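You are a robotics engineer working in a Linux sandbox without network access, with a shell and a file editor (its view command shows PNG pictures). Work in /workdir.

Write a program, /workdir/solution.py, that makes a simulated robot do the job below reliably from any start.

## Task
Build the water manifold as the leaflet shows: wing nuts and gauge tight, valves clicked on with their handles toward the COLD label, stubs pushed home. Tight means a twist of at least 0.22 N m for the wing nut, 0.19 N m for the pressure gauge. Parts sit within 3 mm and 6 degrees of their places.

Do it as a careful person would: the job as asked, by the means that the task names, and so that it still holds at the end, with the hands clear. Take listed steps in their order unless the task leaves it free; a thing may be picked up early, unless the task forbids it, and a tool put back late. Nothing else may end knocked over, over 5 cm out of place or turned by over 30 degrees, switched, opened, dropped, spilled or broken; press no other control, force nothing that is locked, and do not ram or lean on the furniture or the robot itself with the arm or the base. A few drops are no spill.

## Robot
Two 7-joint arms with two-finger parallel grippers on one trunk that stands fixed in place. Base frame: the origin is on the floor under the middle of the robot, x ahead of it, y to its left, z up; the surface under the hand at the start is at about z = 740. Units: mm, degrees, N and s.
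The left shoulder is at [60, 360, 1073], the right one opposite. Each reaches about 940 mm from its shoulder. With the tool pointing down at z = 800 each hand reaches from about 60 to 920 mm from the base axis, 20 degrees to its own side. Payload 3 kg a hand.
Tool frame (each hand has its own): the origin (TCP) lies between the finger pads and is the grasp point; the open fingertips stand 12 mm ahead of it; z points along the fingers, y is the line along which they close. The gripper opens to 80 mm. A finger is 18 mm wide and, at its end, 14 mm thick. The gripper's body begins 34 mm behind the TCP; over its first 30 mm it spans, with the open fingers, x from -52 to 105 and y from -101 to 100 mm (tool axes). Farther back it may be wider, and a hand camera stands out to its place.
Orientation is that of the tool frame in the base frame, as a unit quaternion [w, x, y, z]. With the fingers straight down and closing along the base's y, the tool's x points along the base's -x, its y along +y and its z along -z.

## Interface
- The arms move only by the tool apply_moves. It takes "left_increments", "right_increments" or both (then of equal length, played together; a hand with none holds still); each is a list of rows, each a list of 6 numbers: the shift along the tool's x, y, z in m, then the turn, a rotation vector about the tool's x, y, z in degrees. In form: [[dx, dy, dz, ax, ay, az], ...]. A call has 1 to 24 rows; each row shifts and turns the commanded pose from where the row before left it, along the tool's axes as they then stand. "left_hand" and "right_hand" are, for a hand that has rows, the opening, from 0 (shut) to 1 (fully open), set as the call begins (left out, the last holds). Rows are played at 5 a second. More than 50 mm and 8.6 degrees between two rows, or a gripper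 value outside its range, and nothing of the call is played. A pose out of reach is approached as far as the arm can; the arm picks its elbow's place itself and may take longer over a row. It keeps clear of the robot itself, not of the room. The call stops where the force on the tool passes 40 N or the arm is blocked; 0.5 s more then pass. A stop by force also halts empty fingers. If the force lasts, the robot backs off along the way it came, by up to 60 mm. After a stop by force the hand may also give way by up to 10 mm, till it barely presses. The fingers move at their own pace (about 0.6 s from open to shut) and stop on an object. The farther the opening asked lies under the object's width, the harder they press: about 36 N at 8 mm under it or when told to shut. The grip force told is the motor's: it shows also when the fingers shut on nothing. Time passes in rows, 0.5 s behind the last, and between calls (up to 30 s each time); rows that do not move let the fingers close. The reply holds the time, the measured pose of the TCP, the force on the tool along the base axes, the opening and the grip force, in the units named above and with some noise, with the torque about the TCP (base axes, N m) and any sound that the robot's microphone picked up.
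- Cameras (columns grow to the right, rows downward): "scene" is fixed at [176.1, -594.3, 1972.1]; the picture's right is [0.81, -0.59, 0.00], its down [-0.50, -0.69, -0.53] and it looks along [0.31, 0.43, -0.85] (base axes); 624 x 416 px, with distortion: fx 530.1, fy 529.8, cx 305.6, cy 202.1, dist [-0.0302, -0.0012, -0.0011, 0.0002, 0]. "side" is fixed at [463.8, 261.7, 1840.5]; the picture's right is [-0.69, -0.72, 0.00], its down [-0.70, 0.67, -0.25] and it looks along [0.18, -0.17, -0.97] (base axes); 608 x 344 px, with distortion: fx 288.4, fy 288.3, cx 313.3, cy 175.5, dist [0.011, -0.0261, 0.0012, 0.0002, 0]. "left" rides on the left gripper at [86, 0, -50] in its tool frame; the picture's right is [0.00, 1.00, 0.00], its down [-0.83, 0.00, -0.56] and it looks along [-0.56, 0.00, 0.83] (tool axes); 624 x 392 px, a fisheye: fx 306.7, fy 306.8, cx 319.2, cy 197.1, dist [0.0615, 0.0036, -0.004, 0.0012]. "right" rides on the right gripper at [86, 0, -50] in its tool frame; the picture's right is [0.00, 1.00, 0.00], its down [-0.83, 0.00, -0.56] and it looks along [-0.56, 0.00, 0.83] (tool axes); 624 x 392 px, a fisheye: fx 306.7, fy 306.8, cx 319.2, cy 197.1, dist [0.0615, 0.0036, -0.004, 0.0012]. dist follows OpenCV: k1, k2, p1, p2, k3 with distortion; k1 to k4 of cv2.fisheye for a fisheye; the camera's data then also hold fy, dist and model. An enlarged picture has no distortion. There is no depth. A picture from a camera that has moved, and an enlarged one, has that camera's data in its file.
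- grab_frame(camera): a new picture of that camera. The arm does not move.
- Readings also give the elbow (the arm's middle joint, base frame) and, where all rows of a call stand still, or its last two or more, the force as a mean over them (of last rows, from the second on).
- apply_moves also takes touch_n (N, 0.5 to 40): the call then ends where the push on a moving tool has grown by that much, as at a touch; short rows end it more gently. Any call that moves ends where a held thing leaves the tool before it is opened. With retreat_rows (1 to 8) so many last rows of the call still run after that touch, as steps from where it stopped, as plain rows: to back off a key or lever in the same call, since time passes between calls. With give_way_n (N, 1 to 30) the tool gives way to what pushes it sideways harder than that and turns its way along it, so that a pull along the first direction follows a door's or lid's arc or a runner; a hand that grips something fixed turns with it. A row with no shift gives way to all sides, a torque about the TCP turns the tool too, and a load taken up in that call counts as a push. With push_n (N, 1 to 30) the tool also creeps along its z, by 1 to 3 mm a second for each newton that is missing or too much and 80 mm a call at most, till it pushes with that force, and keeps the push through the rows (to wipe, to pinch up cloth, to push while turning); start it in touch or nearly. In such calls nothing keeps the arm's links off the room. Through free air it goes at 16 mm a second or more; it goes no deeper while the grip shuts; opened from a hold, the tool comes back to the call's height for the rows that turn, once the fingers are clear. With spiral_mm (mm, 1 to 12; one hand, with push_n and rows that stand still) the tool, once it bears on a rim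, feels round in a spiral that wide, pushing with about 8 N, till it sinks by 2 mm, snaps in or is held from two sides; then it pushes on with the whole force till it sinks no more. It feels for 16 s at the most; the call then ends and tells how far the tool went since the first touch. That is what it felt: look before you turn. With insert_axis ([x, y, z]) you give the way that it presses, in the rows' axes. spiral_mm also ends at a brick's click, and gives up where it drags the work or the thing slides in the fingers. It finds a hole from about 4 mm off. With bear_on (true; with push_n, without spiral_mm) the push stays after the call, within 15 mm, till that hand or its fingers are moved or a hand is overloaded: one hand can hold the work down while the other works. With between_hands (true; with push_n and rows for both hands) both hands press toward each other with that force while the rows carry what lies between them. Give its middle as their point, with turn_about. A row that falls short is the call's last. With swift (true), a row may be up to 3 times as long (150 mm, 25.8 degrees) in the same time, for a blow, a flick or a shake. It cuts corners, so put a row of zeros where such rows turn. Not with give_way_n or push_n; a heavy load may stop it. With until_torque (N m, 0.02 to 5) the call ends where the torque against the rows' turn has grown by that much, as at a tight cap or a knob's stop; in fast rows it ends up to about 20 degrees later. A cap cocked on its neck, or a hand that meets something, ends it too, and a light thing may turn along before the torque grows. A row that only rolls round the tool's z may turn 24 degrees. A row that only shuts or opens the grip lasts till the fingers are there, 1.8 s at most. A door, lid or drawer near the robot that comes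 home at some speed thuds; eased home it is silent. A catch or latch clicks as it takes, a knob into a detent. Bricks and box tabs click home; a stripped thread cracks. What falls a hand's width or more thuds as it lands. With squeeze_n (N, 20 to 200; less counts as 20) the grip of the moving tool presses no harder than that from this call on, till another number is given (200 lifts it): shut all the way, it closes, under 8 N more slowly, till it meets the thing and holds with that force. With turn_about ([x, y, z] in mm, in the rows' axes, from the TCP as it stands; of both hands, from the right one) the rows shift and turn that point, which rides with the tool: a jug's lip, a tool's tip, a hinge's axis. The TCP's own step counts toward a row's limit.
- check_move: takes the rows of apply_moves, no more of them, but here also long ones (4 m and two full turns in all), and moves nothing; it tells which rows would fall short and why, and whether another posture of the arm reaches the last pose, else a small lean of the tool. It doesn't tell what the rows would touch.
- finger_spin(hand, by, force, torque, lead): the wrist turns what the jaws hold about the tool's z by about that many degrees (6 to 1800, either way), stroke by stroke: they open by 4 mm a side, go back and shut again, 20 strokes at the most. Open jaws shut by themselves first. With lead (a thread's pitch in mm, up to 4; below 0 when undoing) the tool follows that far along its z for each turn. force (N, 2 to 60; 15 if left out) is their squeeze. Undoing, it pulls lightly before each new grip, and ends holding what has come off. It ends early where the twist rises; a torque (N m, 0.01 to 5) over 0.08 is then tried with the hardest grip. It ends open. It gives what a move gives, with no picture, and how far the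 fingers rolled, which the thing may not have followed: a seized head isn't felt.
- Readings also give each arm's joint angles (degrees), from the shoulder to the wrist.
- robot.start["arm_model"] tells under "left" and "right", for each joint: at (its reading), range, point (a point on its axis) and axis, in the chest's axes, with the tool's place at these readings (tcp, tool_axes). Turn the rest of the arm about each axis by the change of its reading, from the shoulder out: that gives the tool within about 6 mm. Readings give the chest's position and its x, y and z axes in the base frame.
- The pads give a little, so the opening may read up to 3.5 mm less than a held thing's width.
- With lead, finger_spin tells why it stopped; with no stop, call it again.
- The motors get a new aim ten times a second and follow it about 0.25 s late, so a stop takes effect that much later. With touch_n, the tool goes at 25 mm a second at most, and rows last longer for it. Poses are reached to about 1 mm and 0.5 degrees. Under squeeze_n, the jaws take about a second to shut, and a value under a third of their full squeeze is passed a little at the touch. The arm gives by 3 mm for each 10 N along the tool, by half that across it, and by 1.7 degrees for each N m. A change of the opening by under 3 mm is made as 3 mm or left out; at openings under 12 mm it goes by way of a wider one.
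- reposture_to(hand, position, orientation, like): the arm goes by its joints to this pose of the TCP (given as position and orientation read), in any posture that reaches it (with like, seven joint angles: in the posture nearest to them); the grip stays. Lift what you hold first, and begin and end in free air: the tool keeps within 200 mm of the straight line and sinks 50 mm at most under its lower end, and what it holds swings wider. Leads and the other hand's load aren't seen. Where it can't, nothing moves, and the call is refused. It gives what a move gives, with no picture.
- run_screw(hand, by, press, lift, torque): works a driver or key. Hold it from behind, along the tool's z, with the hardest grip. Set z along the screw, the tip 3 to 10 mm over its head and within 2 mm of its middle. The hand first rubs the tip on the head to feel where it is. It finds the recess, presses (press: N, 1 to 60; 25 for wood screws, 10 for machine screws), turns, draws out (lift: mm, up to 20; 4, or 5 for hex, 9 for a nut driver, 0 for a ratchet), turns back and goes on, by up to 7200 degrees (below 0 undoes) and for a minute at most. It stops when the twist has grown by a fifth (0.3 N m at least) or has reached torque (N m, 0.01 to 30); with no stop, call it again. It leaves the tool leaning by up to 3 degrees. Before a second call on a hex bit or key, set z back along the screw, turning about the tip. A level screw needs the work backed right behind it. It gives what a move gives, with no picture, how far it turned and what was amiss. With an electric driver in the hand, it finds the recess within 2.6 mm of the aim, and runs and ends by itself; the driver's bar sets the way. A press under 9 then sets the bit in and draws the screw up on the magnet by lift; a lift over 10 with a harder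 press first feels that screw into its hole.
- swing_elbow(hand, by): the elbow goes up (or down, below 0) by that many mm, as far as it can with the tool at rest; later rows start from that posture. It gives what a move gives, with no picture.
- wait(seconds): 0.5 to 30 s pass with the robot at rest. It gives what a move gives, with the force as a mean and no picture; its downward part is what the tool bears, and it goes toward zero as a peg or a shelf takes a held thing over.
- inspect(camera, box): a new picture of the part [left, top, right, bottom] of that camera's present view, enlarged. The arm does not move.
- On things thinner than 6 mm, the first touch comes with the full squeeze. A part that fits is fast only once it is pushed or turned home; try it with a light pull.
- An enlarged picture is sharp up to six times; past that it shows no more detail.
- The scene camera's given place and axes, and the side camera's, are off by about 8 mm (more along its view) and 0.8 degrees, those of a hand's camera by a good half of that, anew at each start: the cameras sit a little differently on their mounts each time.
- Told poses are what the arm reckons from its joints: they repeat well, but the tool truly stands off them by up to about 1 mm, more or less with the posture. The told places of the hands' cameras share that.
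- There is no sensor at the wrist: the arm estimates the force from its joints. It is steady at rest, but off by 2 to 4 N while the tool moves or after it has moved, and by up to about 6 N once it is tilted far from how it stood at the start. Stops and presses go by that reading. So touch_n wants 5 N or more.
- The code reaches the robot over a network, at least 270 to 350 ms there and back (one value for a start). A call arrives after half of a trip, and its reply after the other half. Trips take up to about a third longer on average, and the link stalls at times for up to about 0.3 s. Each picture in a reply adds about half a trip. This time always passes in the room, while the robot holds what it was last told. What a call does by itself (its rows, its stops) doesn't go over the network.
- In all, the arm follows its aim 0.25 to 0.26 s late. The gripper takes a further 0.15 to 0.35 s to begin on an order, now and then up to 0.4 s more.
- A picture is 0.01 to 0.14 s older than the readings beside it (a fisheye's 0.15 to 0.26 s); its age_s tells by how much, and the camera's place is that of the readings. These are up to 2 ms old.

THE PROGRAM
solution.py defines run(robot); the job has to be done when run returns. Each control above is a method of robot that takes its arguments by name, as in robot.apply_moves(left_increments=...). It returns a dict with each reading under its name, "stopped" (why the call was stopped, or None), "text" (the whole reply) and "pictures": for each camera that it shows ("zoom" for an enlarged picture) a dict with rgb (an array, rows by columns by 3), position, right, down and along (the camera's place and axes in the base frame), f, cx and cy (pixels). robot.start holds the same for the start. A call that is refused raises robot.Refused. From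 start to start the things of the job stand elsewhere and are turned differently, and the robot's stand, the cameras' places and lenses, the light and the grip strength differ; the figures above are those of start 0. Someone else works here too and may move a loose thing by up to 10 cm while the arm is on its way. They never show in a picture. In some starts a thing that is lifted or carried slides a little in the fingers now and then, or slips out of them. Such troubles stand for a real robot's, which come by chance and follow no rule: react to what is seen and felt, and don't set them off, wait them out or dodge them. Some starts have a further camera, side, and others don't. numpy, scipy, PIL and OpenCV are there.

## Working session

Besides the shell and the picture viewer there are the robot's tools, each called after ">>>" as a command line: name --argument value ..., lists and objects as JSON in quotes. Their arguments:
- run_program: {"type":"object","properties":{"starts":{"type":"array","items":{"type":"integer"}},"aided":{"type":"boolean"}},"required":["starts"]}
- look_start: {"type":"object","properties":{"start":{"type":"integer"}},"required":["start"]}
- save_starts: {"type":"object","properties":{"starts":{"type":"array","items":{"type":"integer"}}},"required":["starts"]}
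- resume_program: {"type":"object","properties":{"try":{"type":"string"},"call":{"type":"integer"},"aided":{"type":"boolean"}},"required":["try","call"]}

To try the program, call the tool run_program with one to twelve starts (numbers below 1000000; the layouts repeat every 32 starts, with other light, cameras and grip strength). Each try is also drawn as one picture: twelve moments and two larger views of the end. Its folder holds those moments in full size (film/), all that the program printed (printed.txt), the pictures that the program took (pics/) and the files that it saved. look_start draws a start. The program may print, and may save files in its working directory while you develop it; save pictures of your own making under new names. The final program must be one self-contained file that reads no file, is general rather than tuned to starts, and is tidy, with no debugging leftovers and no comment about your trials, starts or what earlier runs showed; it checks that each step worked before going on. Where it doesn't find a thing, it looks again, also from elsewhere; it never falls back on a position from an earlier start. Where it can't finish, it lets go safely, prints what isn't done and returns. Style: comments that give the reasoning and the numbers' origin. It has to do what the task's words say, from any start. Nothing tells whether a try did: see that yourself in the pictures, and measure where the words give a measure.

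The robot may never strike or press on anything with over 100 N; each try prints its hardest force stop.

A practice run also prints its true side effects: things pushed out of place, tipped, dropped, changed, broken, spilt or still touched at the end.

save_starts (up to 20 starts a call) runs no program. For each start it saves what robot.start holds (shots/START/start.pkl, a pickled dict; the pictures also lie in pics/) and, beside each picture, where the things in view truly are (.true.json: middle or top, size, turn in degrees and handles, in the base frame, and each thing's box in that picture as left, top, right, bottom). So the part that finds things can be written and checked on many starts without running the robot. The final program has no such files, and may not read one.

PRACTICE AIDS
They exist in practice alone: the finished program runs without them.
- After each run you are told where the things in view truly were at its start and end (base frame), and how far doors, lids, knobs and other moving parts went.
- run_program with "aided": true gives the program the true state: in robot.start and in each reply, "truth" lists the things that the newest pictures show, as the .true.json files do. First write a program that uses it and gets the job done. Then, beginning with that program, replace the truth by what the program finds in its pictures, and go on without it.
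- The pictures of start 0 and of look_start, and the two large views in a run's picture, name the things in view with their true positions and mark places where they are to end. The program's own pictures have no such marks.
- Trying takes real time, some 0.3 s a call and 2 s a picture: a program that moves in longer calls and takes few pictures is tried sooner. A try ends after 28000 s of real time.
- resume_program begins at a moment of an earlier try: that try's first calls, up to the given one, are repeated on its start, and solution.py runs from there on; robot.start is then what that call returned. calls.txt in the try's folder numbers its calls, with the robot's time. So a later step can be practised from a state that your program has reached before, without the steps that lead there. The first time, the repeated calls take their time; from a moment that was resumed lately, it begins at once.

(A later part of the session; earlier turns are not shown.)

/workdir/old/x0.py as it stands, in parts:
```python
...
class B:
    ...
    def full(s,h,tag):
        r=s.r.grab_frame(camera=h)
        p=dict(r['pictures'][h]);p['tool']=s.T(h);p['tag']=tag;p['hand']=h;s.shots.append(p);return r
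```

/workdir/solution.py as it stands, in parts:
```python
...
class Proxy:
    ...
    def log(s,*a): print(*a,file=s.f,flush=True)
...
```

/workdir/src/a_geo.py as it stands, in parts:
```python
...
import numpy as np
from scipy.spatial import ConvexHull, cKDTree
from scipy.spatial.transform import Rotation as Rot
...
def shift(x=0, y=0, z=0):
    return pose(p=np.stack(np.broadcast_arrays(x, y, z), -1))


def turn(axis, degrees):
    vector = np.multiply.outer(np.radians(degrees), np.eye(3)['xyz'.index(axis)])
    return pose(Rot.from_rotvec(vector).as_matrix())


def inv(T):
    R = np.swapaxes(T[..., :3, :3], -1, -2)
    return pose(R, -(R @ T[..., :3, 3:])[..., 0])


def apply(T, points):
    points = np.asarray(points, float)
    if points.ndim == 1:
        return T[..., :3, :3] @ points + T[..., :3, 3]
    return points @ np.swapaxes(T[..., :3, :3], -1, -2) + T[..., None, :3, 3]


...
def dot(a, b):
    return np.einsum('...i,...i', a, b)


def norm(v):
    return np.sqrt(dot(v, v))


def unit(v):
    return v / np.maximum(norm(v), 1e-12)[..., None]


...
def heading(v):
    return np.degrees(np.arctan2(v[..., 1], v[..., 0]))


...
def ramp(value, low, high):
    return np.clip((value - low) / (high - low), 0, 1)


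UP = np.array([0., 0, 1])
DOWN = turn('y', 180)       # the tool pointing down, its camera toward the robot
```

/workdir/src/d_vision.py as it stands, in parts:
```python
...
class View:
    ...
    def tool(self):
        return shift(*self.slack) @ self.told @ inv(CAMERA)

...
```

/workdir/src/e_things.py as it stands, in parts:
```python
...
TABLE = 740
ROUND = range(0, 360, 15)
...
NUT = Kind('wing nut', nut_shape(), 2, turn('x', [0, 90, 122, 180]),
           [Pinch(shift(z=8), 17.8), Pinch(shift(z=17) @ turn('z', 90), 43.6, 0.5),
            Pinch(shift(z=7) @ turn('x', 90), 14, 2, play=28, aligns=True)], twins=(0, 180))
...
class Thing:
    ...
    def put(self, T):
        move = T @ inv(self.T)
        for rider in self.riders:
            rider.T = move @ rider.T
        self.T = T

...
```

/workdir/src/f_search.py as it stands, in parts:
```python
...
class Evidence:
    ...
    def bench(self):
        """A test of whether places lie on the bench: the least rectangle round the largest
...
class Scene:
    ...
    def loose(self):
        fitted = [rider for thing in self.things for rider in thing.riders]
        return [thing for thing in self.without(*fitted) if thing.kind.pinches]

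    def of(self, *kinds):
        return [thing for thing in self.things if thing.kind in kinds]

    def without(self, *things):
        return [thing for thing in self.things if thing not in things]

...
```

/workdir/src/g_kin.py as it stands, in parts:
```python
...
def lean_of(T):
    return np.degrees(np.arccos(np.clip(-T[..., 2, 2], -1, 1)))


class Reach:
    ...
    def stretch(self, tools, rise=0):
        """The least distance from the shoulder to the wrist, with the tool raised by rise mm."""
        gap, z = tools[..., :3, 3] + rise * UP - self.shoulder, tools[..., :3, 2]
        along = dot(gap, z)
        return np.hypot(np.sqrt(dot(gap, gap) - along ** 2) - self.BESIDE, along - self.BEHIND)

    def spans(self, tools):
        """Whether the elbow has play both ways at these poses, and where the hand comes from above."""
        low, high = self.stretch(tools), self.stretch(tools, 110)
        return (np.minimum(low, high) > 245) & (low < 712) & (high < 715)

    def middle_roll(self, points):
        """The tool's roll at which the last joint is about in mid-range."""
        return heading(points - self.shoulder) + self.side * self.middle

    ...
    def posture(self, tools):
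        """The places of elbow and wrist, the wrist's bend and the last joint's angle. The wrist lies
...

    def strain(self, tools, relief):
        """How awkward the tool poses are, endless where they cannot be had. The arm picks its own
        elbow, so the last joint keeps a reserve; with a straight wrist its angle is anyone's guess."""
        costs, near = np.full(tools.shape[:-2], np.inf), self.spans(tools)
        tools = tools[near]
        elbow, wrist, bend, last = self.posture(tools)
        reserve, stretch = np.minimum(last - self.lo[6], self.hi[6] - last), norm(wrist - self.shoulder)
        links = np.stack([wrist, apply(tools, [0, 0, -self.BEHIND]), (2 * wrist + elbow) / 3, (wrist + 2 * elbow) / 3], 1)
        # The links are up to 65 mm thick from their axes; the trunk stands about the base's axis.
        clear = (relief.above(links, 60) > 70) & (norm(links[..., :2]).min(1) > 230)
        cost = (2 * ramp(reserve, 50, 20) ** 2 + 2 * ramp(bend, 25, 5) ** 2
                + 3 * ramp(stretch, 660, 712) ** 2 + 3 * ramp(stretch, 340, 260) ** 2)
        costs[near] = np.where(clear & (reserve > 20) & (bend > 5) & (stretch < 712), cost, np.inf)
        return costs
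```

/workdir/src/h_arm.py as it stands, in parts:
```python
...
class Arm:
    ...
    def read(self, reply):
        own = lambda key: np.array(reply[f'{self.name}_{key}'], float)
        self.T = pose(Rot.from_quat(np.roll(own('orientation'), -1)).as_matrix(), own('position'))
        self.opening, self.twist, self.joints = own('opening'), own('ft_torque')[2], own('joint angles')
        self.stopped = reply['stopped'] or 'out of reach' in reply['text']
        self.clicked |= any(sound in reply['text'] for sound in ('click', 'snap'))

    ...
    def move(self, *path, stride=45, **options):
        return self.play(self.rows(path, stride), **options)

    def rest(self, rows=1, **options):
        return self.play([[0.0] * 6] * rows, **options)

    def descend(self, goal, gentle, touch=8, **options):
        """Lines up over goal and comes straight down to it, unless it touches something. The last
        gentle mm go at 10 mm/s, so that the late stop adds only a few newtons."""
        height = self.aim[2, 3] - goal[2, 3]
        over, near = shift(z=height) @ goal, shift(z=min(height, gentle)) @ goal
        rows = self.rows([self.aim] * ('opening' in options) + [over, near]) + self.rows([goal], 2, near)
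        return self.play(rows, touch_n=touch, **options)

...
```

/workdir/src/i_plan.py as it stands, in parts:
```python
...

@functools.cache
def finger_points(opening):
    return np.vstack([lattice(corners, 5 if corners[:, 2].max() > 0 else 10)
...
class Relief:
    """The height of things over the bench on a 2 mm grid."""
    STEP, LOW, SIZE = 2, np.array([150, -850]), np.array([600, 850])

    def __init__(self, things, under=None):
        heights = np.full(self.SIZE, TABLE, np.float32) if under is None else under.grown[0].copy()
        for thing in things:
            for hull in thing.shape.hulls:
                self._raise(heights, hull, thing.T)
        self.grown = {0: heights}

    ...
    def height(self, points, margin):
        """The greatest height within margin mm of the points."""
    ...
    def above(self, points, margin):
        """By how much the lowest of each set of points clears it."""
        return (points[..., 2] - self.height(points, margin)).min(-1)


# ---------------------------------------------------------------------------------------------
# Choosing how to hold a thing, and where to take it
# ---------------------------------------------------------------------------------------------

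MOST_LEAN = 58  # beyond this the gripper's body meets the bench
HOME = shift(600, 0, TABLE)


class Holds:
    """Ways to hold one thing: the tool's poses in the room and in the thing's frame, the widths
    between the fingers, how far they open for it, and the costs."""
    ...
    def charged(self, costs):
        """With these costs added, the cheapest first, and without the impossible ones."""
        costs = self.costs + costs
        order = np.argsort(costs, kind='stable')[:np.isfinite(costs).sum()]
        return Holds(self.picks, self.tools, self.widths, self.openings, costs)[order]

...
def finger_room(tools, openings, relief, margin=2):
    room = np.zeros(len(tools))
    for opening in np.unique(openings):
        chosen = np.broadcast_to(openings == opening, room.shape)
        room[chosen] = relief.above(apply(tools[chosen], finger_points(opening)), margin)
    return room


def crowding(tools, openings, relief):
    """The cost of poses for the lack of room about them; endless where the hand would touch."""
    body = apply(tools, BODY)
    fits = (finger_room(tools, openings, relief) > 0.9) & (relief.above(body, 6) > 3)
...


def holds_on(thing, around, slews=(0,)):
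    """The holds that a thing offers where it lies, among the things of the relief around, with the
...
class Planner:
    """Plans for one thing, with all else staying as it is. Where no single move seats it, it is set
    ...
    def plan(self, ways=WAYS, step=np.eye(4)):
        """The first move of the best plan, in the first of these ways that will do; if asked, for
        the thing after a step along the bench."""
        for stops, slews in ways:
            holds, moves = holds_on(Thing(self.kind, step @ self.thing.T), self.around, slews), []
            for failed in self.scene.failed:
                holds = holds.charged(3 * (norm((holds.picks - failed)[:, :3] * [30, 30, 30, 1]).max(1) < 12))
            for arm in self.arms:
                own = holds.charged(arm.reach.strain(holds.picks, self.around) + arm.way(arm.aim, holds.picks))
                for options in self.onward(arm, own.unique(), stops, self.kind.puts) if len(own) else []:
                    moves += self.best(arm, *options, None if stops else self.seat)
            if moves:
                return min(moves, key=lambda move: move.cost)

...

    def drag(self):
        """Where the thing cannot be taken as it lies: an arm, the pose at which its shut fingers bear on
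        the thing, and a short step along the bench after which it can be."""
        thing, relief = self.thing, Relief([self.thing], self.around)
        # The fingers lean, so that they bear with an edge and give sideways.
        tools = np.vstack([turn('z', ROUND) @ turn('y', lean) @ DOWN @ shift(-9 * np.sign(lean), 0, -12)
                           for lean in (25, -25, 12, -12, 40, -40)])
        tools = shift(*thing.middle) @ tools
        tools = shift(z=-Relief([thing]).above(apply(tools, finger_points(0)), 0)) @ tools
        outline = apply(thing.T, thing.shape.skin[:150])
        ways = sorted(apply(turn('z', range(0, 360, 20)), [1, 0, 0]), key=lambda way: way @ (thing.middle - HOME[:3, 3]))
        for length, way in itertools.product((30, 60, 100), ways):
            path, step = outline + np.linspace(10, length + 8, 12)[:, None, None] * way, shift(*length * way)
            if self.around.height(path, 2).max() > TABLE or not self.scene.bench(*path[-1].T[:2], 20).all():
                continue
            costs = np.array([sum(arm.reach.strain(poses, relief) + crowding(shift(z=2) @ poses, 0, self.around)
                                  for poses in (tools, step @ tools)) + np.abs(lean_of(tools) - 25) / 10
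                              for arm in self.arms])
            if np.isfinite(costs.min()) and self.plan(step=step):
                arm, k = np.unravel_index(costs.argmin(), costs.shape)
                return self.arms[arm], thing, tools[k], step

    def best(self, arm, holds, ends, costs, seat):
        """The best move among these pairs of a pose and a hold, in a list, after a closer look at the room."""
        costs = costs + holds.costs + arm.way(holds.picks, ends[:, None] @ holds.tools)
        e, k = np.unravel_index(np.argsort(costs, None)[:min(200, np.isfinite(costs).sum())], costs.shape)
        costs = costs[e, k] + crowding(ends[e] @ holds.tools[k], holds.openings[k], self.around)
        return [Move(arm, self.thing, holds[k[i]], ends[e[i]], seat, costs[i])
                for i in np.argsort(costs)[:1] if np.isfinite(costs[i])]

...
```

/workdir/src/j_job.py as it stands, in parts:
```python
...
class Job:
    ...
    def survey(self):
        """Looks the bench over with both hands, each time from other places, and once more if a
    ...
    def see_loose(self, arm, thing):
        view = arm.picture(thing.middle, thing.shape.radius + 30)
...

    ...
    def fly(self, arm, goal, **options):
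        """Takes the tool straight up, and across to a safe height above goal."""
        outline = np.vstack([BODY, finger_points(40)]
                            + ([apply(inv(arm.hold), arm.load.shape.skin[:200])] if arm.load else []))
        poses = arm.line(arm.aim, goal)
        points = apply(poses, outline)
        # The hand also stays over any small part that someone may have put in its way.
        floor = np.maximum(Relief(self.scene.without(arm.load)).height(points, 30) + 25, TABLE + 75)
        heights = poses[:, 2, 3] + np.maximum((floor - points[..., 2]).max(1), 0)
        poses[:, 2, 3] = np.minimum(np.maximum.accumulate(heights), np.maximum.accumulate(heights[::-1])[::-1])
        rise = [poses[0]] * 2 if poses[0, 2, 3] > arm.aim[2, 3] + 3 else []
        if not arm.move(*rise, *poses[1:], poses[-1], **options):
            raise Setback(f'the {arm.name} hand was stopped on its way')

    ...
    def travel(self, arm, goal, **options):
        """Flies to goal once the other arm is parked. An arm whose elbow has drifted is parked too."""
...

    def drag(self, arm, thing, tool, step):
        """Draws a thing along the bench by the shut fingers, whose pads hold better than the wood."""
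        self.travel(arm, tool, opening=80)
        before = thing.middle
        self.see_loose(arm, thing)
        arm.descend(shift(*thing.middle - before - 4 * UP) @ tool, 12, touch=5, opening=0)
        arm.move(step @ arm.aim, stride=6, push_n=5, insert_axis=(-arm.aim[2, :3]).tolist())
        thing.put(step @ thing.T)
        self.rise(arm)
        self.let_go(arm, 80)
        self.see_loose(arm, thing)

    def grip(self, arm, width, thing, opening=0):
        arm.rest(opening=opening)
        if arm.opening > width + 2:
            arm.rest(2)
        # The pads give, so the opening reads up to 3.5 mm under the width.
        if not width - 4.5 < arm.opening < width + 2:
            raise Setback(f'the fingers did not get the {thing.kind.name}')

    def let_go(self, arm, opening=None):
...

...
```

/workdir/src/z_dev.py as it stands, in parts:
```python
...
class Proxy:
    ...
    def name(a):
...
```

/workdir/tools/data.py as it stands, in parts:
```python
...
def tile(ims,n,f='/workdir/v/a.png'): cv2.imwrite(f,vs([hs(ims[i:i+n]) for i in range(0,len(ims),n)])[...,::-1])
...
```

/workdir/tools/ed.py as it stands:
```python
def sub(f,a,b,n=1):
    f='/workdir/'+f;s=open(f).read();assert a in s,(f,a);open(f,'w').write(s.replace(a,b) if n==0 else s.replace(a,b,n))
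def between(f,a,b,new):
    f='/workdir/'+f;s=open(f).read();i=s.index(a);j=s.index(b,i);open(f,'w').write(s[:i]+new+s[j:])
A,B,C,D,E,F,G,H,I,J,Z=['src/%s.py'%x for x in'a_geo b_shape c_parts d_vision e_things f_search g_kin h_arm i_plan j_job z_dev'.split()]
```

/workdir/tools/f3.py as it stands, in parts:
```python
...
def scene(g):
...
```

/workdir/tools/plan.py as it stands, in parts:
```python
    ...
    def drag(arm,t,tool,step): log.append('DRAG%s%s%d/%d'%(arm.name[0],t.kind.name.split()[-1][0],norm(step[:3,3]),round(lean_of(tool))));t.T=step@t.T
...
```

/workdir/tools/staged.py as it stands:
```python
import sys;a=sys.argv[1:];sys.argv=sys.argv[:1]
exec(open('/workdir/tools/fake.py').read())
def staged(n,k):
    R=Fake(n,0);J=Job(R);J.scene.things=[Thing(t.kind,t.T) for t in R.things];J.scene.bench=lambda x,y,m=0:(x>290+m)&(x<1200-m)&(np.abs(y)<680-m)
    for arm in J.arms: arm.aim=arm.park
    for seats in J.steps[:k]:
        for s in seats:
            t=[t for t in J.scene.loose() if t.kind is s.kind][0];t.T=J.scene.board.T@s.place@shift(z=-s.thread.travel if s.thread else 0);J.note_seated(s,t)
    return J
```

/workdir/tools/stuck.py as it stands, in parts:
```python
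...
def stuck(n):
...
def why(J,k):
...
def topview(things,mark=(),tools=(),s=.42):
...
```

```bash
cd /workdir; cp -r src old/src_1945; cat > /tmp/e1.py <<'E'
exec(open('/workdir/tools/ed.py').read())
sub(G,"""        along = dot(gap, z)
        return np.hypot(np.sqrt(dot(gap, gap) - along ** 2) - self.BESIDE, along - self.BEHIND)""",
"""        return np.hypot(norm(np.cross(gap, z)) - self.BESIDE, dot(gap, z) - self.BEHIND)""")
between(G,"    def strain(self","        cost = (2 * ramp(reserve",'''    def headroom(self, tools, elbow, wrist, relief):
        """How far the wrist and the forearm, as balls of 60 mm radius, stay above the things.
        The wrist's motor stands 80 mm to the inner side; the elbow that the arm picks may swing
        it by 25 degrees round the tool."""
        root = apply(tools, [0, 0, -self.BEHIND])
        back, inward = unit(wrist - root), self.side * unit(np.cross(wrist - root, tools[..., :3, 2]))
        motors = [root + np.hypot(self.BESIDE, 80) * (np.cos(a) * back + np.sin(a) * inward)
                  for a in np.arctan2(80, self.BESIDE) + np.radians([0, -25, 25])]
        balls = np.stack([root, wrist, *motors, (2 * motors[0] + elbow) / 3, (wrist + 2 * elbow) / 3], -2)
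        # The trunk stands about the base's axis.
        return np.where(norm(balls[..., :2]).min(-1) > 230, relief.above(balls, 60) - 60, -20)

    def strain(self, tools, relief):
        """How awkward the tool poses are, endless where they cannot be had. The arm picks its own
        elbow, so the last joint keeps a reserve; with a straight wrist its angle is anyone's guess."""
        costs, near = np.full(tools.shape[:-2], np.inf), self.spans(tools)
        tools = tools[near]
        elbow, wrist, bend, last = self.posture(tools)
        reserve, stretch = np.minimum(last - self.lo[6], self.hi[6] - last), norm(wrist - self.shoulder)
        room = self.headroom(tools, elbow, wrist, relief)
''')
sub(G,"2 * ramp(bend, 25, 5) ** 2\n","2 * ramp(bend, 25, 5) ** 2 + 2 * ramp(room, 25, 0) ** 2\n")
sub(G,"np.where(clear & (reserve","np.where((room > 0) & (reserve")
sub(J,"""        floor = np.maximum(Relief(self.scene.without(arm.load)).height(points, 30) + 25, TABLE + 75)
        heights = poses[:, 2, 3] + np.maximum((floor - points[..., 2]).max(1), 0)
""","""        relief = Relief(self.scene.without(arm.load))
        room = np.min([relief.above(points, 30) - 25, points[..., 2].min(1) - TABLE - 75,
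                       arm.reach.headroom(poses, *arm.reach.posture(poses)[:2], relief) - 20], 0)
        heights = poses[:, 2, 3] - np.minimum(room, 0)
""")
sub(J,"""        points = apply(poses, outline)
        # The hand also stays over any small part that someone may have put in its way.
        relief = Relief(self.scene.without(arm.load))
""","""        points, relief = apply(poses, outline), Relief(self.scene.without(arm.load))
        # The hand also stays over any small part that someone may have put in its way.
""")
between(J,"    def drag(self, arm","    def grip(self",'''    def drag(self, arm, thing, tool, opening, step):
        """Draws a thing along the bench, between the fingers or else under their shut tips, which
        hold better than the wood. How it has turned on the way is for a new survey to tell."""
        self.travel(arm, tool, opening=80)
        before = thing.middle
        self.see_loose(arm, thing)
        self.scene.failed.append(tool)
        arm.descend(shift(*thing.middle - before - 4 * UP * (not opening)) @ tool, 12, touch=5, opening=opening)
        if opening:
            arm.rest(opening=0)
            arm.move(step @ arm.aim, stride=5, touch_n=10)
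            self.let_go(arm, opening)
        else:
            arm.move(step @ arm.aim, stride=6, push_n=5, insert_axis=(-arm.aim[2, :3]).tolist())
        thing.put(step @ thing.T)
        self.survey()

''')
sub(I,'''@functools.cache
def bare_holds''','''def rough_holds(thing, around):
    """Holds that will do to draw a thing along: the open fingers shut on whatever they get of it,
    or, less surely, the shut ones lean and bear on its middle with an edge."""
    leaning = lambda lean, x, z: shift(*thing.middle) @ turn('z', ROUND) @ turn('y', lean) @ DOWN @ shift(x, 0, z)
    wide = np.vstack([leaning(lean, x, 0) for lean in range(-45, 46, 5) for x in (0, -7, 7, -14, 14)])
    wide = shift(z=2.5 - finger_room(wide, 70, around)) @ wide
    caught = (np.abs(apply(inv(wide) @ thing.T, thing.shape.skin[:200])) < [7, 35, 9]).all(2).sum(1)
    costs = np.where(caught > 4, 4 - 4 * caught / (caught.max() + 1), np.inf)
    shut = np.vstack([leaning(lean, 9 * np.sign(lean), -12) for lean in (25, -25, 12, -12, 40, -40)])
    shut = shift(z=-finger_room(shut, 0, Relief([thing]), 0)) @ shut
    costs = np.r_[costs + crowding(wide, 70, Relief([thing], around)),
                  6 + np.abs(lean_of(shut) - 25) / 10 + crowding(shift(z=2) @ shut, 0, around)]
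    picks, openings = np.vstack([wide, shut]), np.repeat([70, 0], [len(wide), len(shut)])
    return Holds(picks, inv(thing.T) @ picks, openings, openings, costs).charged(0)


@functools.cache
def bare_holds''')
sub(I,'''            holds, moves = holds_on(Thing(self.kind, step @ self.thing.T), self.around, slews), []
            for failed in self.scene.failed:
                holds = holds.charged(3 * (norm((holds.picks - failed)[:, :3] * [30, 30, 30, 1]).max(1) < 12))
''','''            holds, moves = self.untried(holds_on(Thing(self.kind, step @ self.thing.T), self.around, slews)), []
''')
between(I,"    def drag(self):","    def best(self",'''    def drag(self):
        """Where the thing cannot be taken as it lies: an arm, its pose and opening for drawing the
        thing along the bench, and a short step after which it can be taken."""
        thing, relief = self.thing, Relief([self.thing], self.around)
        rough = self.untried(rough_holds(thing, self.around))
        options = [(arm, rough.charged(arm.reach.strain(rough.picks, relief))[:60]) for arm in self.arms]
        outline = apply(thing.T, thing.shape.skin[:150])
        ways = sorted(apply(turn('z', range(0, 360, 20)), [1, 0, 0]), key=lambda way: way @ (thing.middle - HOME[:3, 3]))
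        for length, way in itertools.product((60, 100, 30), ways):
            path, step = outline + np.linspace(10, length + 8, 12)[:, None, None] * way, shift(*length * way)
            if self.around.height(path, 2).max() > TABLE or not self.scene.bench(*path[-1].T[:2], 20).all():
                continue
            able = []
            for arm, holds in options:
                ends = [shift(*share * length * way + UP) @ holds.picks for share in (0.33, 0.67, 1)]
                holds = holds.charged(np.max([arm.reach.strain(tools, self.around)
                                              + crowding(tools, holds.openings, self.around) for tools in ends], 0))
                able += [(holds.costs[0], arm, holds[0])] if len(holds) else []
            if able and self.plan(step=step):
                _, arm, hold = min(able, key=lambda option: option[0])
                return arm, thing, hold.picks, hold.openings, step

    def untried(self, holds):
        """A pick like one that has failed is liked less, and after two failures left out."""
        failures = sum(norm((holds.picks - failed)[:, :3] * [30, 30, 30, 1]).max(1) < 12 for failed in self.scene.failed)
        return holds.charged(np.where(failures < 2, 3 * failures, np.inf))

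''')
E
python3 /tmp/e1.py; cat tools/plan.py; cat tools/all.sh tools/ps.sh; cat tools/stuck.py | head -30
```

```text
exec(open('/workdir/tools/staged.py').read())
for n in map(int,a):
    J=staged(n,0);log=[];t0=time.time();worst=0;ok='OK';rng=np.random.default_rng(n+100*int(os.environ.get('MOVE',0)))
    if os.environ.get('MOVE'):
        R=Fake(n,int(os.environ['MOVE']));R.things=J.scene.things
        for t in J.scene.loose():
            if t.kind not in STUB.values() and levelled(t) is not None and abs(t.kind.grounded(t.T,TABLE)[2,3]-t.T[2,3])<3: R.scatter(t,shift(*t.middle)@turn('z',rng.uniform(-30,30))@shift(*-t.middle)@t.T,30)
    def done(m):
        log.append('%s%s%d/%d%s'%(m.arm.name[0],m.thing.kind.name.split()[-1][0],round(lean_of(m.pick)),round(lean_of(m.end@m.hold)),('' if m.seat else '*')+'S'*bool(abs(m.opening-m.width-10)>.1 and abs(m.opening-m.width-28)>.1)+'V'*bool(m.width==14)+'T'*(not m.seat and any(np.allclose(m.end[2,:3],r[2,:3]) for r in m.thing.kind.tips))))
        for arm in J.arms: arm.aim=arm.park
        m.arm.aim=shift(z=70)@m.end@m.hold;m.thing.T=m.end
        if log[-1][-1]=='T': m.thing.T=m.end@inv(min(m.thing.kind.tips,key=lambda r:norm(r[2,:3]-m.end[2,:3])))@min(m.thing.kind.rests[1:],key=lambda r:norm(r[2,:3]-m.end[2,:3]))
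        if not m.seat: m.thing.places.append(m.thing.middle);m.thing.budge(np.r_[rng.normal(0,1.5,2),0,0,0,rng.normal(0,.04)])
        if m.seat:
            J.note_seated(m.seat,m.thing);m.seat.fast=True
            if m.seat.thread: J.over_seat(m.seat,m.seat.thread.height,range(-105,121,15),m.seat.thread.clear);m.thing.T=shift(z=-m.seat.thread.travel)@m.end
            if m.seat.push: J.over_seat(m.seat,m.thing.shape.corners[:,2].max()+12,[0],0)
            if m.seat.handle: J.over_seat(m.seat,54,[0,8],34)
    def drag(arm,t,tool,step): log.append('DRAG%s%s%d/%d'%(arm.name[0],t.kind.name.split()[-1][0],norm(step[:3,3]),round(lean_of(tool))));t.T=step@t.T
    J.pick=lambda p,m:J.scene.failed.append(m.pick) or m;J.insert=J.set_down=done;J.drag=drag
    try:
        for k,seats in enumerate(J.steps):
            for _ in range(25):
                t1=time.time();go=J.advance(seats);worst=max(worst,time.time()-t1)
                if not go: break
            else: raise Setback('loop')
    except Setback as e:
        ok='FAIL %s'%e;pickle.dump(([(t.kind.name,t.T,t in J.scene.loose()) for t in J.scene.things],k),open(f'/tmp/stuck{n}.pkl','wb'))
    print(n,ok,'moves %d cpu %.0f worst %.1f'%(len(log),time.time()-t0,worst),' '.join(log),flush=True)
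#!/bin/bash
python3 $1 $(seq 1 2 31) > /tmp/odd.txt 2>&1 & python3 $1 $(seq 0 2 30) > /tmp/even.txt 2>&1; wait
cat /tmp/even.txt /tmp/odd.txt | sort -n | awk '{s="";for(i=9;i<=NF;i++) if($i~/[STVD]/) s=s" "$i; if($2=="OK") print $1,$2,$4,$6,$8,s; else print}' | cut -c1-230
exec(open('/workdir/tools/staged.py').read())
def stuck(n):
    th,k=pickle.load(open(f'/tmp/stuck{n}.pkl','rb'));J=staged(n,0)
    J.scene.things=[Thing(KINDS[a],T) for a,T,l in th]
    for t,(a,T,l) in zip(J.scene.things,th):
        if not l and t.kind.pinches:
            for s in sum(J.steps,[]):
                if s.kind is t.kind and not s.thing and s.admits(J.scene.board,t.T): J.note_seated(s,t);break
    return J,k
def why(J,k):
    seats=[s for s in J.steps[k] if not s.thing];print('  empty',[s.name for s in seats],'board',J.scene.board.T[:2,3].round(),round(heading(J.scene.board.T[:3,0])))
    for t in J.scene.loose():
        if t.kind not in [s.kind for s in seats]: continue
        around=Relief(J.scene.without(t));H=holds_on(t,around);H0=holds_on(t,Relief([]))
        msg='  %s at %s up %s holds %d/%d'%(t.kind.name,t.middle.round(),t.T[2,:3].round(2),len(H),len(H0))
        for arm in J.arms:
            if not len(H): break
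            T=H.picks;c=arm.reach;sp=c.spans(T)
            if not sp.any(): msg+=' | %s nospan min %.0f'%(arm.name[0],c.stretch(T).min());continue
            msg+=' | %s span %d ok %d'%(arm.name[0],sp.sum(),np.isfinite(c.strain(T,around)).sum())
        P=Planner(J.scene,J.arms,t,[s for s in seats if s.kind is t.kind][0])
        print(msg,'worth',[[int(np.isfinite(P.worth(r,st)).sum()) for r in range(len(t.kind.puts))] for st in (0,1)])
if __name__=='x' and a:
  for n in map(int,a):
    print(n);why(*stuck(n))
def topview(things,mark=(),tools=(),s=.42):
    im=np.full((int(850*s),int(1400*s),3),235,np.uint8);P=lambda p:np.int32(np.c_[700-p[:,1],1100-p[:,0]]*s*16)
    it=[(apply(t.T,c),col) for t in things for c,col in t.shape.pieces]
    for p,col in sorted(it,key=lambda x:x[0][:,2].max()): cv2.fillConvexPoly(im,cv2.convexHull(P(p)),tuple(map(int,RGB[col])),cv2.LINE_AA,4)
    for t in mark: cv2.circle(im,tuple(P(t.middle[None])[0]),int(16*s*(t.shape.radius+8)),(255,0,255),1,cv2.LINE_AA,4)
```

```bash
cd /workdir; python3 - <<'E'
s=open('tools/plan.py').read()
s=s.replace("def drag(arm,t,tool,step): log.append('DRAG%s%s%d/%d'%(arm.name[0],t.kind.name.split()[-1][0],norm(step[:3,3]),round(lean_of(tool))));t.T=step@t.T","def drag(arm,t,tool,o,step): log.append('DRAG%s%s%d/%d/o%d'%(arm.name[0],t.kind.name.split()[-1][0],norm(step[:3,3]),round(lean_of(tool)),o));t.T=step@t.T")
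open('tools/plan.py','w').write(s)
E
cat tools/staged.py; time tools/all.sh tools/plan.py; tools/ps.sh
```

```text
import sys;a=sys.argv[1:];sys.argv=sys.argv[:1]
exec(open('/workdir/tools/fake.py').read())
def staged(n,k):
    R=Fake(n,0);J=Job(R);J.scene.things=[Thing(t.kind,t.T) for t in R.things];J.scene.bench=lambda x,y,m=0:(x>290+m)&(x<1200-m)&(np.abs(y)<680-m)
    for arm in J.arms: arm.aim=arm.park
    for seats in J.steps[:k]:
        for s in seats:
            t=[t for t in J.scene.loose() if t.kind is s.kind][0];t.T=J.scene.board.T@s.place@shift(z=-s.thread.travel if s.thread else 0);J.note_seated(s,t)
    return J
0 OK 28 29 4.5 
1 OK 28 28 8.6 
2 OK 30 27 4.2  rn5/5*V lg26/30*T
3 OK 26 18 3.0 
4 OK 27 24 4.2  rn0/0*V
5 OK 27 22 3.2 
6 OK 27 26 4.4  rn0/0*V rn5/5*V lv7/10*T lv42/35*S
7 OK 28 29 4.2  lv36/20*T
8 FAIL no way to bring the wing nut at the inlet end moves 5 cpu 1 worst 0.4 lm0/0 lm10/10 rs15/15 rs0/0 rn45/45
9 FAIL no room for a hand over the wing nut at the inlet end moves 7 cpu 2 worst 0.7 lm1/0 rm30/30 rs5/5 rs0/0*S rs10/10 rn45/45 rn45/45
10 OK 30 23 3.1  DRAGls60/45/o70 rn15/15*V lg40/20*T DRAGlv60/5/o70
11 OK 28 23 3.4 
12 OK 24 15 2.4 
13 OK 25 12 1.6 
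14 OK 27 24 3.5 
15 OK 26 18 4.2 
16 OK 27 22 3.1 
17 OK 27 21 3.2  rn10/10*V
18 OK 31 27 4.7  rs5/5*S rs20/20*S rn5/5*V
19 OK 28 17 2.8  lv5/20*T
20 OK 29 24 3.5  rn15/15*SV rg40/50*T lv11/55*T
21 OK 27 17 2.7  lv6/7*T
22 OK 27 26 4.4 
23 OK 28 20 3.6 
24 OK 27 25 4.4  rn20/20*V
25 OK 28 18 3.0  rs20/20*S
26 OK 26 16 2.3 
27 OK 28 21 3.2  rs10/10*S
28 OK 26 17 2.7  rn20/20*V
29 OK 26 21 3.2  rn30/30*SV
30 OK 28 23 3.9  rn0/0*V rv42/10*T
31 OK 27 21 3.0 
real	5m49.548s
user	9m48.908s
sys	0m2.444s
```

```bash
cd /workdir; cat > /tmp/s8.py <<'E'
import sys;sys.argv=sys.argv[:1]
exec(open('/workdir/tools/stuck.py').read())
ims=[]
for n in(8,9):
    J,k=stuck(n);ims.append(topview(J.scene.things,J.scene.of(NUT)))
    if n==8:
        why(J,k);t=[t for t in J.scene.loose() if t.kind is NUT][0];P=Planner(J.scene,J.arms,t,J.steps[2][1]);H=rough_holds(t,P.around);print(len(H),(H.openings==0).sum())
        arm=J.arms[1];T=H.picks;sp=arm.reach.spans(T);print(sp.sum());H=H[sp];T=H.picks;el,wr,bend,last=arm.reach.posture(T);room=arm.reach.headroom(T,el,wr,P.around)
        print(np.c_[H.costs,H.openings,lean_of(T),heading(T[:,:3,2]),room,bend,last,norm(wr-arm.reach.shoulder)][np.argsort(-room)][:15].round(),arm.reach.lo[6],arm.reach.hi[6])
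    else:
        s=[s for s in J.steps[2] if s.thing];print([(x.name,x.thing.T[:3,3]) for x in s])
        for x in s:
          for arm in J.arms:
            p=x.thing.T[:3,3]+16.5*UP;T=(shift(*p)@turn('z',arm.reach.middle_roll(p))@DOWN)[None];el,wr,bend,last=arm.reach.posture(T);print(arm.name,arm.reach.spans(T),arm.reach.stretch(T),wr,bend,arm.reach.headroom(T,el,wr,Relief(J.scene.things)))
tile(ims,2)
E
python3 /tmp/s8.py
```

```text
  empty ['wing nut at the inlet end'] board [409.  -1.] 90
  wing nut at [ 900. -119.  749.] up [0. 1. 0.] holds 136/136 | l nospan min 793 | r span 4 ok 0 worth [[193, 28, 0, 0], [193, 200, 0, 0]]
2064 144
59
[[   9.    0.   40.   45.   85.   28.  -64.  712.]
 [   7.    0.   40.   45.   85.   28. -244.  712.]
 [   3.   70.   45.   45.   79.   24. -259.  708.]
 [   3.   70.   40.   45.   76.   26. -248.  709.]
 [   2.   70.   45.   45.   75.   25. -256.  711.]
 [   3.   70.   35.   45.   75.   30. -238.  712.]
 [   2.   70.   40.   45.   73.   27. -245.  713.]
 [   2.   70.   45.   45.   70.   25. -253.  714.]
 [   5.   70.   30.   30.   -5.   26.  -27.  708.]
 [   3.   70.   30.   30.   -5.   26. -207.  708.]
 [   9.    0.   40.   30.   -7.   16.  -42.  705.]
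 [   7.    0.   40.   30.   -7.   16. -222.  705.]
 [   3.   70.   35.   30.  -14.   19. -215.  703.]
 [   3.   70.   35.   30.  -16.   21. -213.  708.]
 [   3.   70.   40.   30.  -17.   13. -226.  702.]] -209.0 119.0
[('wing nut at the closed end', array([544.25, 141.28, 796.88])), ('wing nut at the inlet end', array([346.47,  -1.61, 805.68]))]
left [ True] [446.17] [[ 464.06  177.52 1020.38]] [25.83] [141.18]
right [ True] [611.24] [[ 483.11   77.98 1020.38]] [44.25] [141.18]
left [ True] [375.69] [[ 291.86   67.4  1029.18]] [20.93] [-20.]
right [ True] [373.4] [[ 291.53  -70.36 1029.18]] [20.75] [-20.]
```

View /workdir/v/a.png

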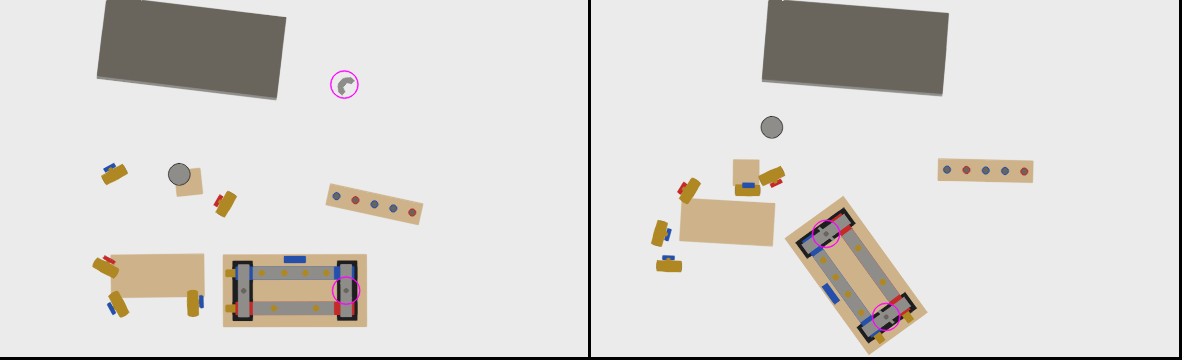

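```bash
cd /workdir; cat > /tmp/e2.py <<'E'
exec(open('/workdir/tools/ed.py').read())
sub(G,"""        \"\"\"How far the wrist and the forearm, as balls of 60 mm radius, stay above the things.
        The wrist's motor stands 80 mm to the inner side; the elbow that the arm picks may swing
        it by 25 degrees round the tool.\"\"\"""","""        \"\"\"How far the wrist and the forearm, as a row of balls, stay above the things. The wrist's
        motor stands 80 mm to the inner side; the elbow that the arm picks may swing it by 25 degrees
        round the tool.\"\"\"""")
sub(G,"""        balls = np.stack([root, wrist, *motors, (2 * motors[0] + elbow) / 3, (wrist + 2 * elbow) / 3], -2)
        # The trunk stands about the base's axis.
        return np.where(norm(balls[..., :2]).min(-1) > 230, relief.above(balls, 60) - 60, -20)
""","""        forearm = [start + share * (elbow - start)
                   for start, share in ((motors[0], 0.17), (motors[0], 0.33), (wrist, 0.5), (wrist, 0.7))]
        return relief.balls_above(np.stack([root, (root + wrist) / 2, wrist, *motors, *forearm], -2))
""")
sub(G,"""        costs[near] = np.where((room > 0) & (reserve > 20) & (bend > 5) & (stretch < 712), cost, np.inf)""",
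"""        # The trunk stands about the base's axis.
        able = (room > 3) & (norm(wrist[..., :2]) > 230) & (reserve > 20) & (bend > 5) & (stretch < 712)
        costs[near] = np.where(able, cost, np.inf)""")
sub(I,"""        return (points[..., 2] - self.height(points, margin)).min(-1)
""","""        return (points[..., 2] - self.height(points, margin)).min(-1)

    def balls_above(self, middles):
        \"\"\"The same for balls as thick as the arm's links, 55 mm in radius.\"\"\"
        cells = self.cells(middles) // 4
        return (middles[..., 2] - self._ball_floor[cells[..., 0], cells[..., 1]]).min(-1)

    @functools.cached_property
    def _ball_floor(self):
        squares = 55 ** 2 - np.add.outer(*[(4 * self.STEP * np.arange(-6, 7)) ** 2] * 2)
        coarse = cv2.dilate(self.grown[0], np.ones((7, 7)))[2::4, 2::4]
        return grey_dilation(coarse, footprint=squares > 0, structure=np.sqrt(np.abs(squares)))
""")
sub(A,"from scipy.spatial import","from scipy.ndimage import grey_dilation\nfrom scipy.spatial import")
sub(I,"np.array([600, 850])","np.array([600, 848])")
E
python3 /tmp/e2.py; python3 /tmp/s8.py | head -22; python3 tools/plan.py 8 9 29 10
```

```text
  empty ['wing nut at the inlet end'] board [409.  -1.] 90
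  wing nut at [ 900. -119.  749.] up [0. 1. 0.] holds 136/136 | l nospan min 793 | r span 4 ok 0 worth [[193, 35, 0, 0], [193, 200, 0, 0]]
2064 144
59
[[   9.    0.   40.   45.   91.   28.  -64.  712.]
 [   7.    0.   40.   45.   91.   28. -244.  712.]
 [   3.   70.   45.   45.   88.   24. -259.  708.]
 [   3.   70.   40.   45.   85.   26. -248.  709.]
 [   2.   70.   45.   45.   83.   25. -256.  711.]
 [   3.   70.   35.   45.   80.   30. -238.  712.]
 [   2.   70.   40.   45.   79.   27. -245.  713.]
 [   2.   70.   45.   45.   76.   25. -253.  714.]
 [   3.   70.   30.   30.   50.   26. -207.  708.]
 [   5.   70.   30.   30.   50.   26.  -27.  708.]
 [   2.   70.   45.   30.   45.   12. -234.  710.]
 [   2.   70.   45.   30.   35.   13. -230.  713.]
 [   3.   70.   35.   30.   34.   19. -215.  703.]
 [   3.   70.   35.   30.   32.   21. -213.  708.]
 [   9.    0.   40.   30.   28.   16.  -42.  705.]] -209.0 119.0
[('wing nut at the closed end', array([544.25, 141.28, 796.88])), ('wing nut at the inlet end', array([346.47,  -1.61, 805.68]))]
left [ True] [446.17] [[ 464.06  177.52 1020.38]] [25.83] [146.21]
right [ True] [611.24] [[ 483.11   77.98 1020.38]] [44.25] [146.21]
8 OK moves 25 cpu 14 worst 2.2 lm0/0 lm10/10 rs15/15 rs0/0 rn45/45 DRAGrn59/30/o70 rn20/20* ln45/45 lg0/0 lv42/50* lv0/0 rv40/35* rv0/0 lv36/40* lv0/0 lv52/40* lv0/0 rv9/3*S lv52/40* lv5/5 ls0/0 rs0/0 rs0/0 rs0/0 rs0/0
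9 OK moves 27 cpu 23 worst 4.3 lm1/0 rm30/30 rs5/5 rs0/0*S rs10/10 rn45/45 rn45/45 lg0/0 lv5/5*T lv52/40* lv0/0 lv52/50* lv0/0 lv17/17* lv42/50* lv0/0 lv18/18* lv47/45* rv0/0 lv8/8* lv52/40* lv5/5 rs0/0 rs0/0 rs0/0 rs0/0 rs0/0
29 OK moves 26 cpu 21 worst 3.3 rm15/15 rm5/5 rs15/15 rs20/20 rn45/45 rn25/25*V rn45/45 rg0/0 lv52/40* lv0/0 lv42/50* lv0/0 lv12/12* lv42/50* rv5/5 rv4/4* lv52/40* rv15/15 lv2/2* lv52/40* rv0/0 rs0/0 rs0/0 rs0/0 rs0/0 rs0/0
10 OK moves 30 cpu 22 worst 3.2 lm15/15 lm1/0 rs5/5 DRAGls60/45/o70 ls25/25 rn50/40 rn20/20*V ln50/40 lg10/50*T rg46/20 rv52/40* rv0/0 lv7/7* lv52/40* rv0/0 lv2/2* lv47/45* lv0/0 lv13/13* rv47/45* rv0/0 DRAGlv60/5/o70 rv26/3* lv47/45* rv0/0 rs5/5 rs5/5 rs0/0 rs0/0 rs0/0
```

```bash
cd /workdir; (timeout 560 python3 tools/fake.py 8 2>&1 | tail -8 | cut -c1-300) & (timeout 560 python3 tools/fake.py 10 2>&1 | tail -8 | cut -c1-300); wait
```

```text
8 OK t 1188 calls 514 pics 108 real 151 minres 10 lman:0/0 lman:10/9 rstr:15/14 rstr:0/0 rnut:44/44 rnut:45/44 lgau:0/0 lval:41/50* lval:0/0 rval:40/34* rval:0/0 lval:51/40* lval:0/0 rval:34/22* rval:51/40* lval:4/5 lval:35/40* lval:5/5 lstu:0/0 rstu:0/0 rstu:0/0 rstu:0/0 rstu:0/0 []
Setback: the left hand was stopped on its way
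Setback: the left hand was stopped on its way
Setback: the left hand was stopped on its way
Setback: the left hand was stopped on its way
10 OK t 1430 calls 614 pics 138 real 193 minres 15 lman:15/15 lman:0/0 rstr:9/9 lstr:25/24 rnut:49/39 rnut:19/20* lnut:49/40 lgau:9/50* lgau:45/20 rval:52/40* rval:0/0 lval:7/7* lval:51/40* rval:0/0 lval:2/2* lval:47/45* lval:0/0 lval:13/13* rval:46/45* rval:0/0 lval:17/17* lval:47/45* rval:0/0 rstu
```

```bash
cd /workdir; sed -n 80,175p tools/fake.py | cut -c1-260
```

```text
                P=P[norm(P-t.middle)<t.shape.radius]
                if len(P) and t.shape.distance(apply(inv(t.T),P)).min()<-.4: return w+'-'+t.kind.name
    def release(s,a,dropped=False):
        t=a.load;a.load=None;al=None if dropped else s.aligned(t,t.T)
        if al and al[2]<al[0].depth-1:
            x=al[0];t.T=al[1];x.thing=t;s.board.riders.append(t);s.order.append(x.name);x.fast=x.fast or getattr(t,'clicked',False);x.angle=0
            if not x.thread: s.ev('seated '+x.name) if VERB else None
            return
        low=apply(t.T,t.shape.corners)[:,2].min()-TABLE;T=Thing(t.kind,t.kind.grounded(t.T,TABLE));T=levelled(T)
        if low>4 or T is None or dropped:
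            if not dropped: s.ev('FELL %s %.0f'%(t.kind.name,low))
            rest=t.kind.rests[s.rng.integers(len(t.kind.rests))];s.scatter(t,shift(*t.middle[:2],TABLE)@turn('z',s.rng.uniform(0,360))@rest,0)
        else:
            if np.degrees(norm(offset(T,t.T)[3:]))>6: s.ev('TIPPED %s %.0f'%(t.kind.name,np.degrees(norm(offset(T,t.T)[3:]))))
            t.T=T
    def scatter(s,t,T,lo):
        R=Relief([x for x in s.things if x is not t and x not in t.riders])
        for k in range(300):
            d=s.rng.uniform(lo,100 if lo else 30+k);b=s.rng.uniform(0,7);U=shift(d*np.cos(b),d*np.sin(b))@T;P=apply(U,t.shape.skin[:300])
            if R.height(P,10).max()<=TABLE and P[:,0].min()>320 and P[:,0].max()<900 and np.abs(P[:,1]).max()<620: t.put(U);return True
    def grip(s,a,ask):
        if ask>a.open+.5:
            if a.load: s.release(a)
            a.fixed=None;a.twist=0;a.open=ask
            c=s.contact(a,a.T)
            if c: s.ev('OPEN INTO '+c)
            return
        if a.load or a.fixed: return
        for t in sorted(s.things,key=lambda t:norm(t.middle-a.T[:3,3])):
            if norm(t.middle-a.T[:3,3])>t.shape.radius+15 or not t.kind.pinches: continue
            def inpad(T):
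                P=apply(inv(a.T)@T,np.vstack([t.shape.skin,t.shape.edge]));return P[(np.abs(P[:,0])<9)&(P[:,2]>-10)&(P[:,2]<12)&(np.abs(P[:,1])<a.open/2+1)]
            P=inpad(t.T)
            if len(P) and np.ptp(P[:,1])>ask:
                for _ in range(30*(not s.seat_of(t))):
                    c=a.T[:3,3];Ts=[shift(*c)@turn('z',d)@shift(*-c)@t.T for d in(4,-4,8,-8)];w=[np.ptp(inpad(T)[:,1]) for T in Ts]
                    if min(w)>np.ptp(P[:,1])-1.2: break
                    t.T=Ts[np.argmin(w)];P=inpad(t.T)
                a.open=np.ptp(P[:,1])-1.2;x=s.seat_of(t)
                if x and (x.thread and x.angle>0 or x.thread and abs(a.T[2,2])>.999 or x.push and x.fast): a.fixed=t;return
                if x: s.board.riders.remove(t);x.thing=None;s.ev('UNSEATED '+x.name)
                t.T=a.T@shift(y=-(P[:,1].max()+P[:,1].min())/2)@inv(a.T)@t.T;a.load=t;a.G=inv(a.T)@t.T;t.clicked=False
                P=apply(t.T,np.vstack([t.shape.skin[:500],t.shape.corners[::3]]));a.low=P[:,2].min();a.lifted=0
                a.touching=[o for o in s.things if o is not t and o.shape.distance(apply(inv(o.T),P[::2])).min()<0 ];a.z0=a.T[2,3];return
        a.open=ask
    def apply_moves(s,left_increments=None,right_increments=None,left_hand=None,right_hand=None,touch_n=None,until_torque=None,push_n=None,spiral_mm=None,insert_axis=None):
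        s.tick();h='left' if left_increments is not None else 'right';a=s.h[h];rows=np.array(left_increments if h=='left' else right_increments,float);ask=left_hand if h=='left' else right_hand
        assert 1<=len(rows)<=24 and np.isfinite(rows).all()
        for r in rows: assert norm(r[:3])<=.05 and (norm(r[3:])<=8.6 or(norm(r[3:5])==0 and abs(r[5])<=24)),r
        if ask is not None:
            if abs(ask*80-a.ask)>1 and not rows[0].any(): s.t+=.7
            a.ask=ask*80;s.grip(a,ask*80)
        s.t+=.5;text=''
        if spiral_mm:
            s.ev('spiral');s.t+=5
            for x in s.seats:
                if x.kind is a.load.kind and not x.thing:
                    m=offset(x.nearest(s.board,a.load.T),a.load.T)
                    if norm(m[:2])<4 and m[2]<x.depth+2: a.T=a.C=shift(*-m[:3])@a.T;a.load.T=a.T@a.G
            return s.reply()
        if push_n:
            t=min((t for t in s.things if t.kind.pinches),key=lambda t:norm(t.middle-a.T[:3,3]));d=a.T[:3,:3]@rows[:,:3].sum(0)*1000;s.ev('(drag %s %.0f)'%(t.kind.name,norm(d)))
            t.T=shift(*.95*d[:2])@t.T@turn('z',-5);a.C=a.T=shift(*d)@a.T;return s.reply()
        Cs=[a.C]
        for r in rows: Cs.append(Cs[-1]@nudge(np.eye(4),np.r_[1000*r[:3],np.radians(r[3:])]))
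        if rows.any():
            q,ok=a.chain.solve(np.array(Cs));res=np.degrees(np.minimum(q-a.chain.lo,a.chain.hi-q))
            if not ok.all() or np.abs(np.diff(q[:,6])).max()>1:
                i=np.argmin(ok);s.ev('REACH %s %s stretch %.0f q %s'%(h,Cs[i][:3,3].round(),a.chain.stretch(Cs[i]),np.degrees(q[i]).round()));return s.reply(text='out of reach')
            s.minres=min(getattr(s,'minres',99),res.min())
            if res.min()<8: i=res.min(1).argmin();s.ev('LIMIT %s %s q %s'%(h,Cs[i][:3,3].round(),np.degrees(q[i]).round()))
        if s.trouble and not a.load and not touch_n and norm(rows[:,:3].sum(0))>.15 and s.pics>10 and s.moved<2 and s.rng.random()<.12:
            t=min((t for t in s.things if (t.kind.pinches or t is s.board) and not s.seat_of(t) and t.kind not in STUB.values()),key=lambda t:norm(t.middle-Cs[-1][:3,3]))
            if s.rng.random()<.25: t=s.board
            T=shift(*t.middle)@turn('z',s.rng.uniform(-20,20))@shift(*-t.middle)@t.T
            if levelled(t) is not None and t.info and abs(t.kind.grounded(t.T,TABLE)[2,3]-t.T[2,3])<3 and s.scatter(t,T,30): s.moved+=1;s.ev('(moved %s)'%t.kind.name)
        for i,(A,B) in enumerate(zip(Cs,Cs[1:])):
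            st=offset(A,B);d=norm(st[:3]);s.t+=max(.2,d/25) if touch_n else .2
            if not st.any(): continue
            n=int(np.ceil(max(d/(.7 if touch_n and d<3 else 3 if touch_n else 20),1)))
            if a.fixed and abs(rows[i,5])>0:
                x=s.seat_of(a.fixed);full=x.thread.travel/x.thread.pitch*360;go=min(rows[i,5],full+30-x.angle);x.angle+=go
                a.fixed.T=shift(z=-(min(x.angle,full)-min(x.angle-go,full))/360*x.thread.pitch)@a.fixed.T@turn('z',-go)
                a.twist=a.twist+.06*rows[i,5] if x.angle>full else 0;x.fast=x.fast or a.twist>.25;a.C=a.T=B
                if until_torque and a.twist>until_torque: a.twist=.1;return s.reply('torque')
                continue
            for k in range(1,n+1):
                T=nudge(A,st*k/n);c=s.contact(a,T)
                if c:
                    a.C=a.T
                    if not touch_n: s.ev('COLLISION %s %s'%(c,T[:3,3].round()))
                    elif c not in('seat','load-table') and touch_n<10: s.ev('touch '+c)
                    if c=='seat' and touch_n and touch_n>15 and not a.load.clicked: a.load.clicked=True;text='sound: a click'
                    if c.startswith('hand') and touch_n and touch_n>15:
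                        for x in s.seats:
                            if x.thing and norm((x.thing.T-T)[:2,3])<5: x.fast=True
```

```bash
cd /workdir; (VERB=1 timeout 560 python3 tools/fake.py 10 2>&1 | grep -v seated | tail -22 | cut -c1-200) & (timeout 560 python3 tools/fake.py 29 20 2>&1 | tail -8 | sed -E 's/(minres [0-9-]+).*(\[[^[]*)$/\1 \2/' | cut -c1-300); wait
```

```text
677 lgau:45/20 cost 4.1 real 75
805 rval:52/40* cost 8.6 real 83
828 rval:0/0 cost 0.6 real 88
864 lval:7/7* cost 11.7 real 96
888 lval:51/40* cost 6.8 real 99
918 rval:0/0 cost 1.1 real 103
955 lval:2/2* cost 10.2 real 111
977 lval:47/45* cost 8.0 real 114
1000 lval:0/0 cost 2.7 real 116
1036 lval:13/13* cost 10.8 real 124
1066 rval:46/45* cost 7.9 real 126
1089 rval:0/0 cost 0.6 real 129
   ! 1129 TIPPED blue valve 28
1201 lval:17/17* cost 12.3 real 151
1222 lval:47/45* cost 9.2 real 156
1253 rval:0/0 cost 2.8 real 159
1283 rstu:4/4 cost 0.6 real 167
1312 rstu:0/0 cost 0.6 real 174
1340 rstu:0/0 cost 0.6 real 179
1370 rstu:0/0 cost 0.7 real 185
1399 rstu:0/0 cost 0.6 real 190
10 OK t 1430 calls 614 pics 138 real 193 minres 15 lman:15/15 lman:0/0 rstr:9/9 lstr:25/24 rnut:49/39 rnut:19/20* lnut:49/40 lgau:9/50* lgau:45/20 rval:52/40* rval:0/0 lval:7/7* lval:51/40* rval:0/0 l
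Setback: the fingers did not get the wing nut
Setback: the fingers did not get the wing nut
29 OK t 1358 calls 590 pics 135 real 176 minres 16 []
Setback: the right hand was stopped on its way
Setback: no way to take the blue valve
Setback: no way to take the blue valve
20 OK t 1477 calls 625 pics 143 real 214 minres 12 [ 578. -356.  781.]', 'OPEN INTO hand-gauge', 'TIPPED blue valve 38']
```

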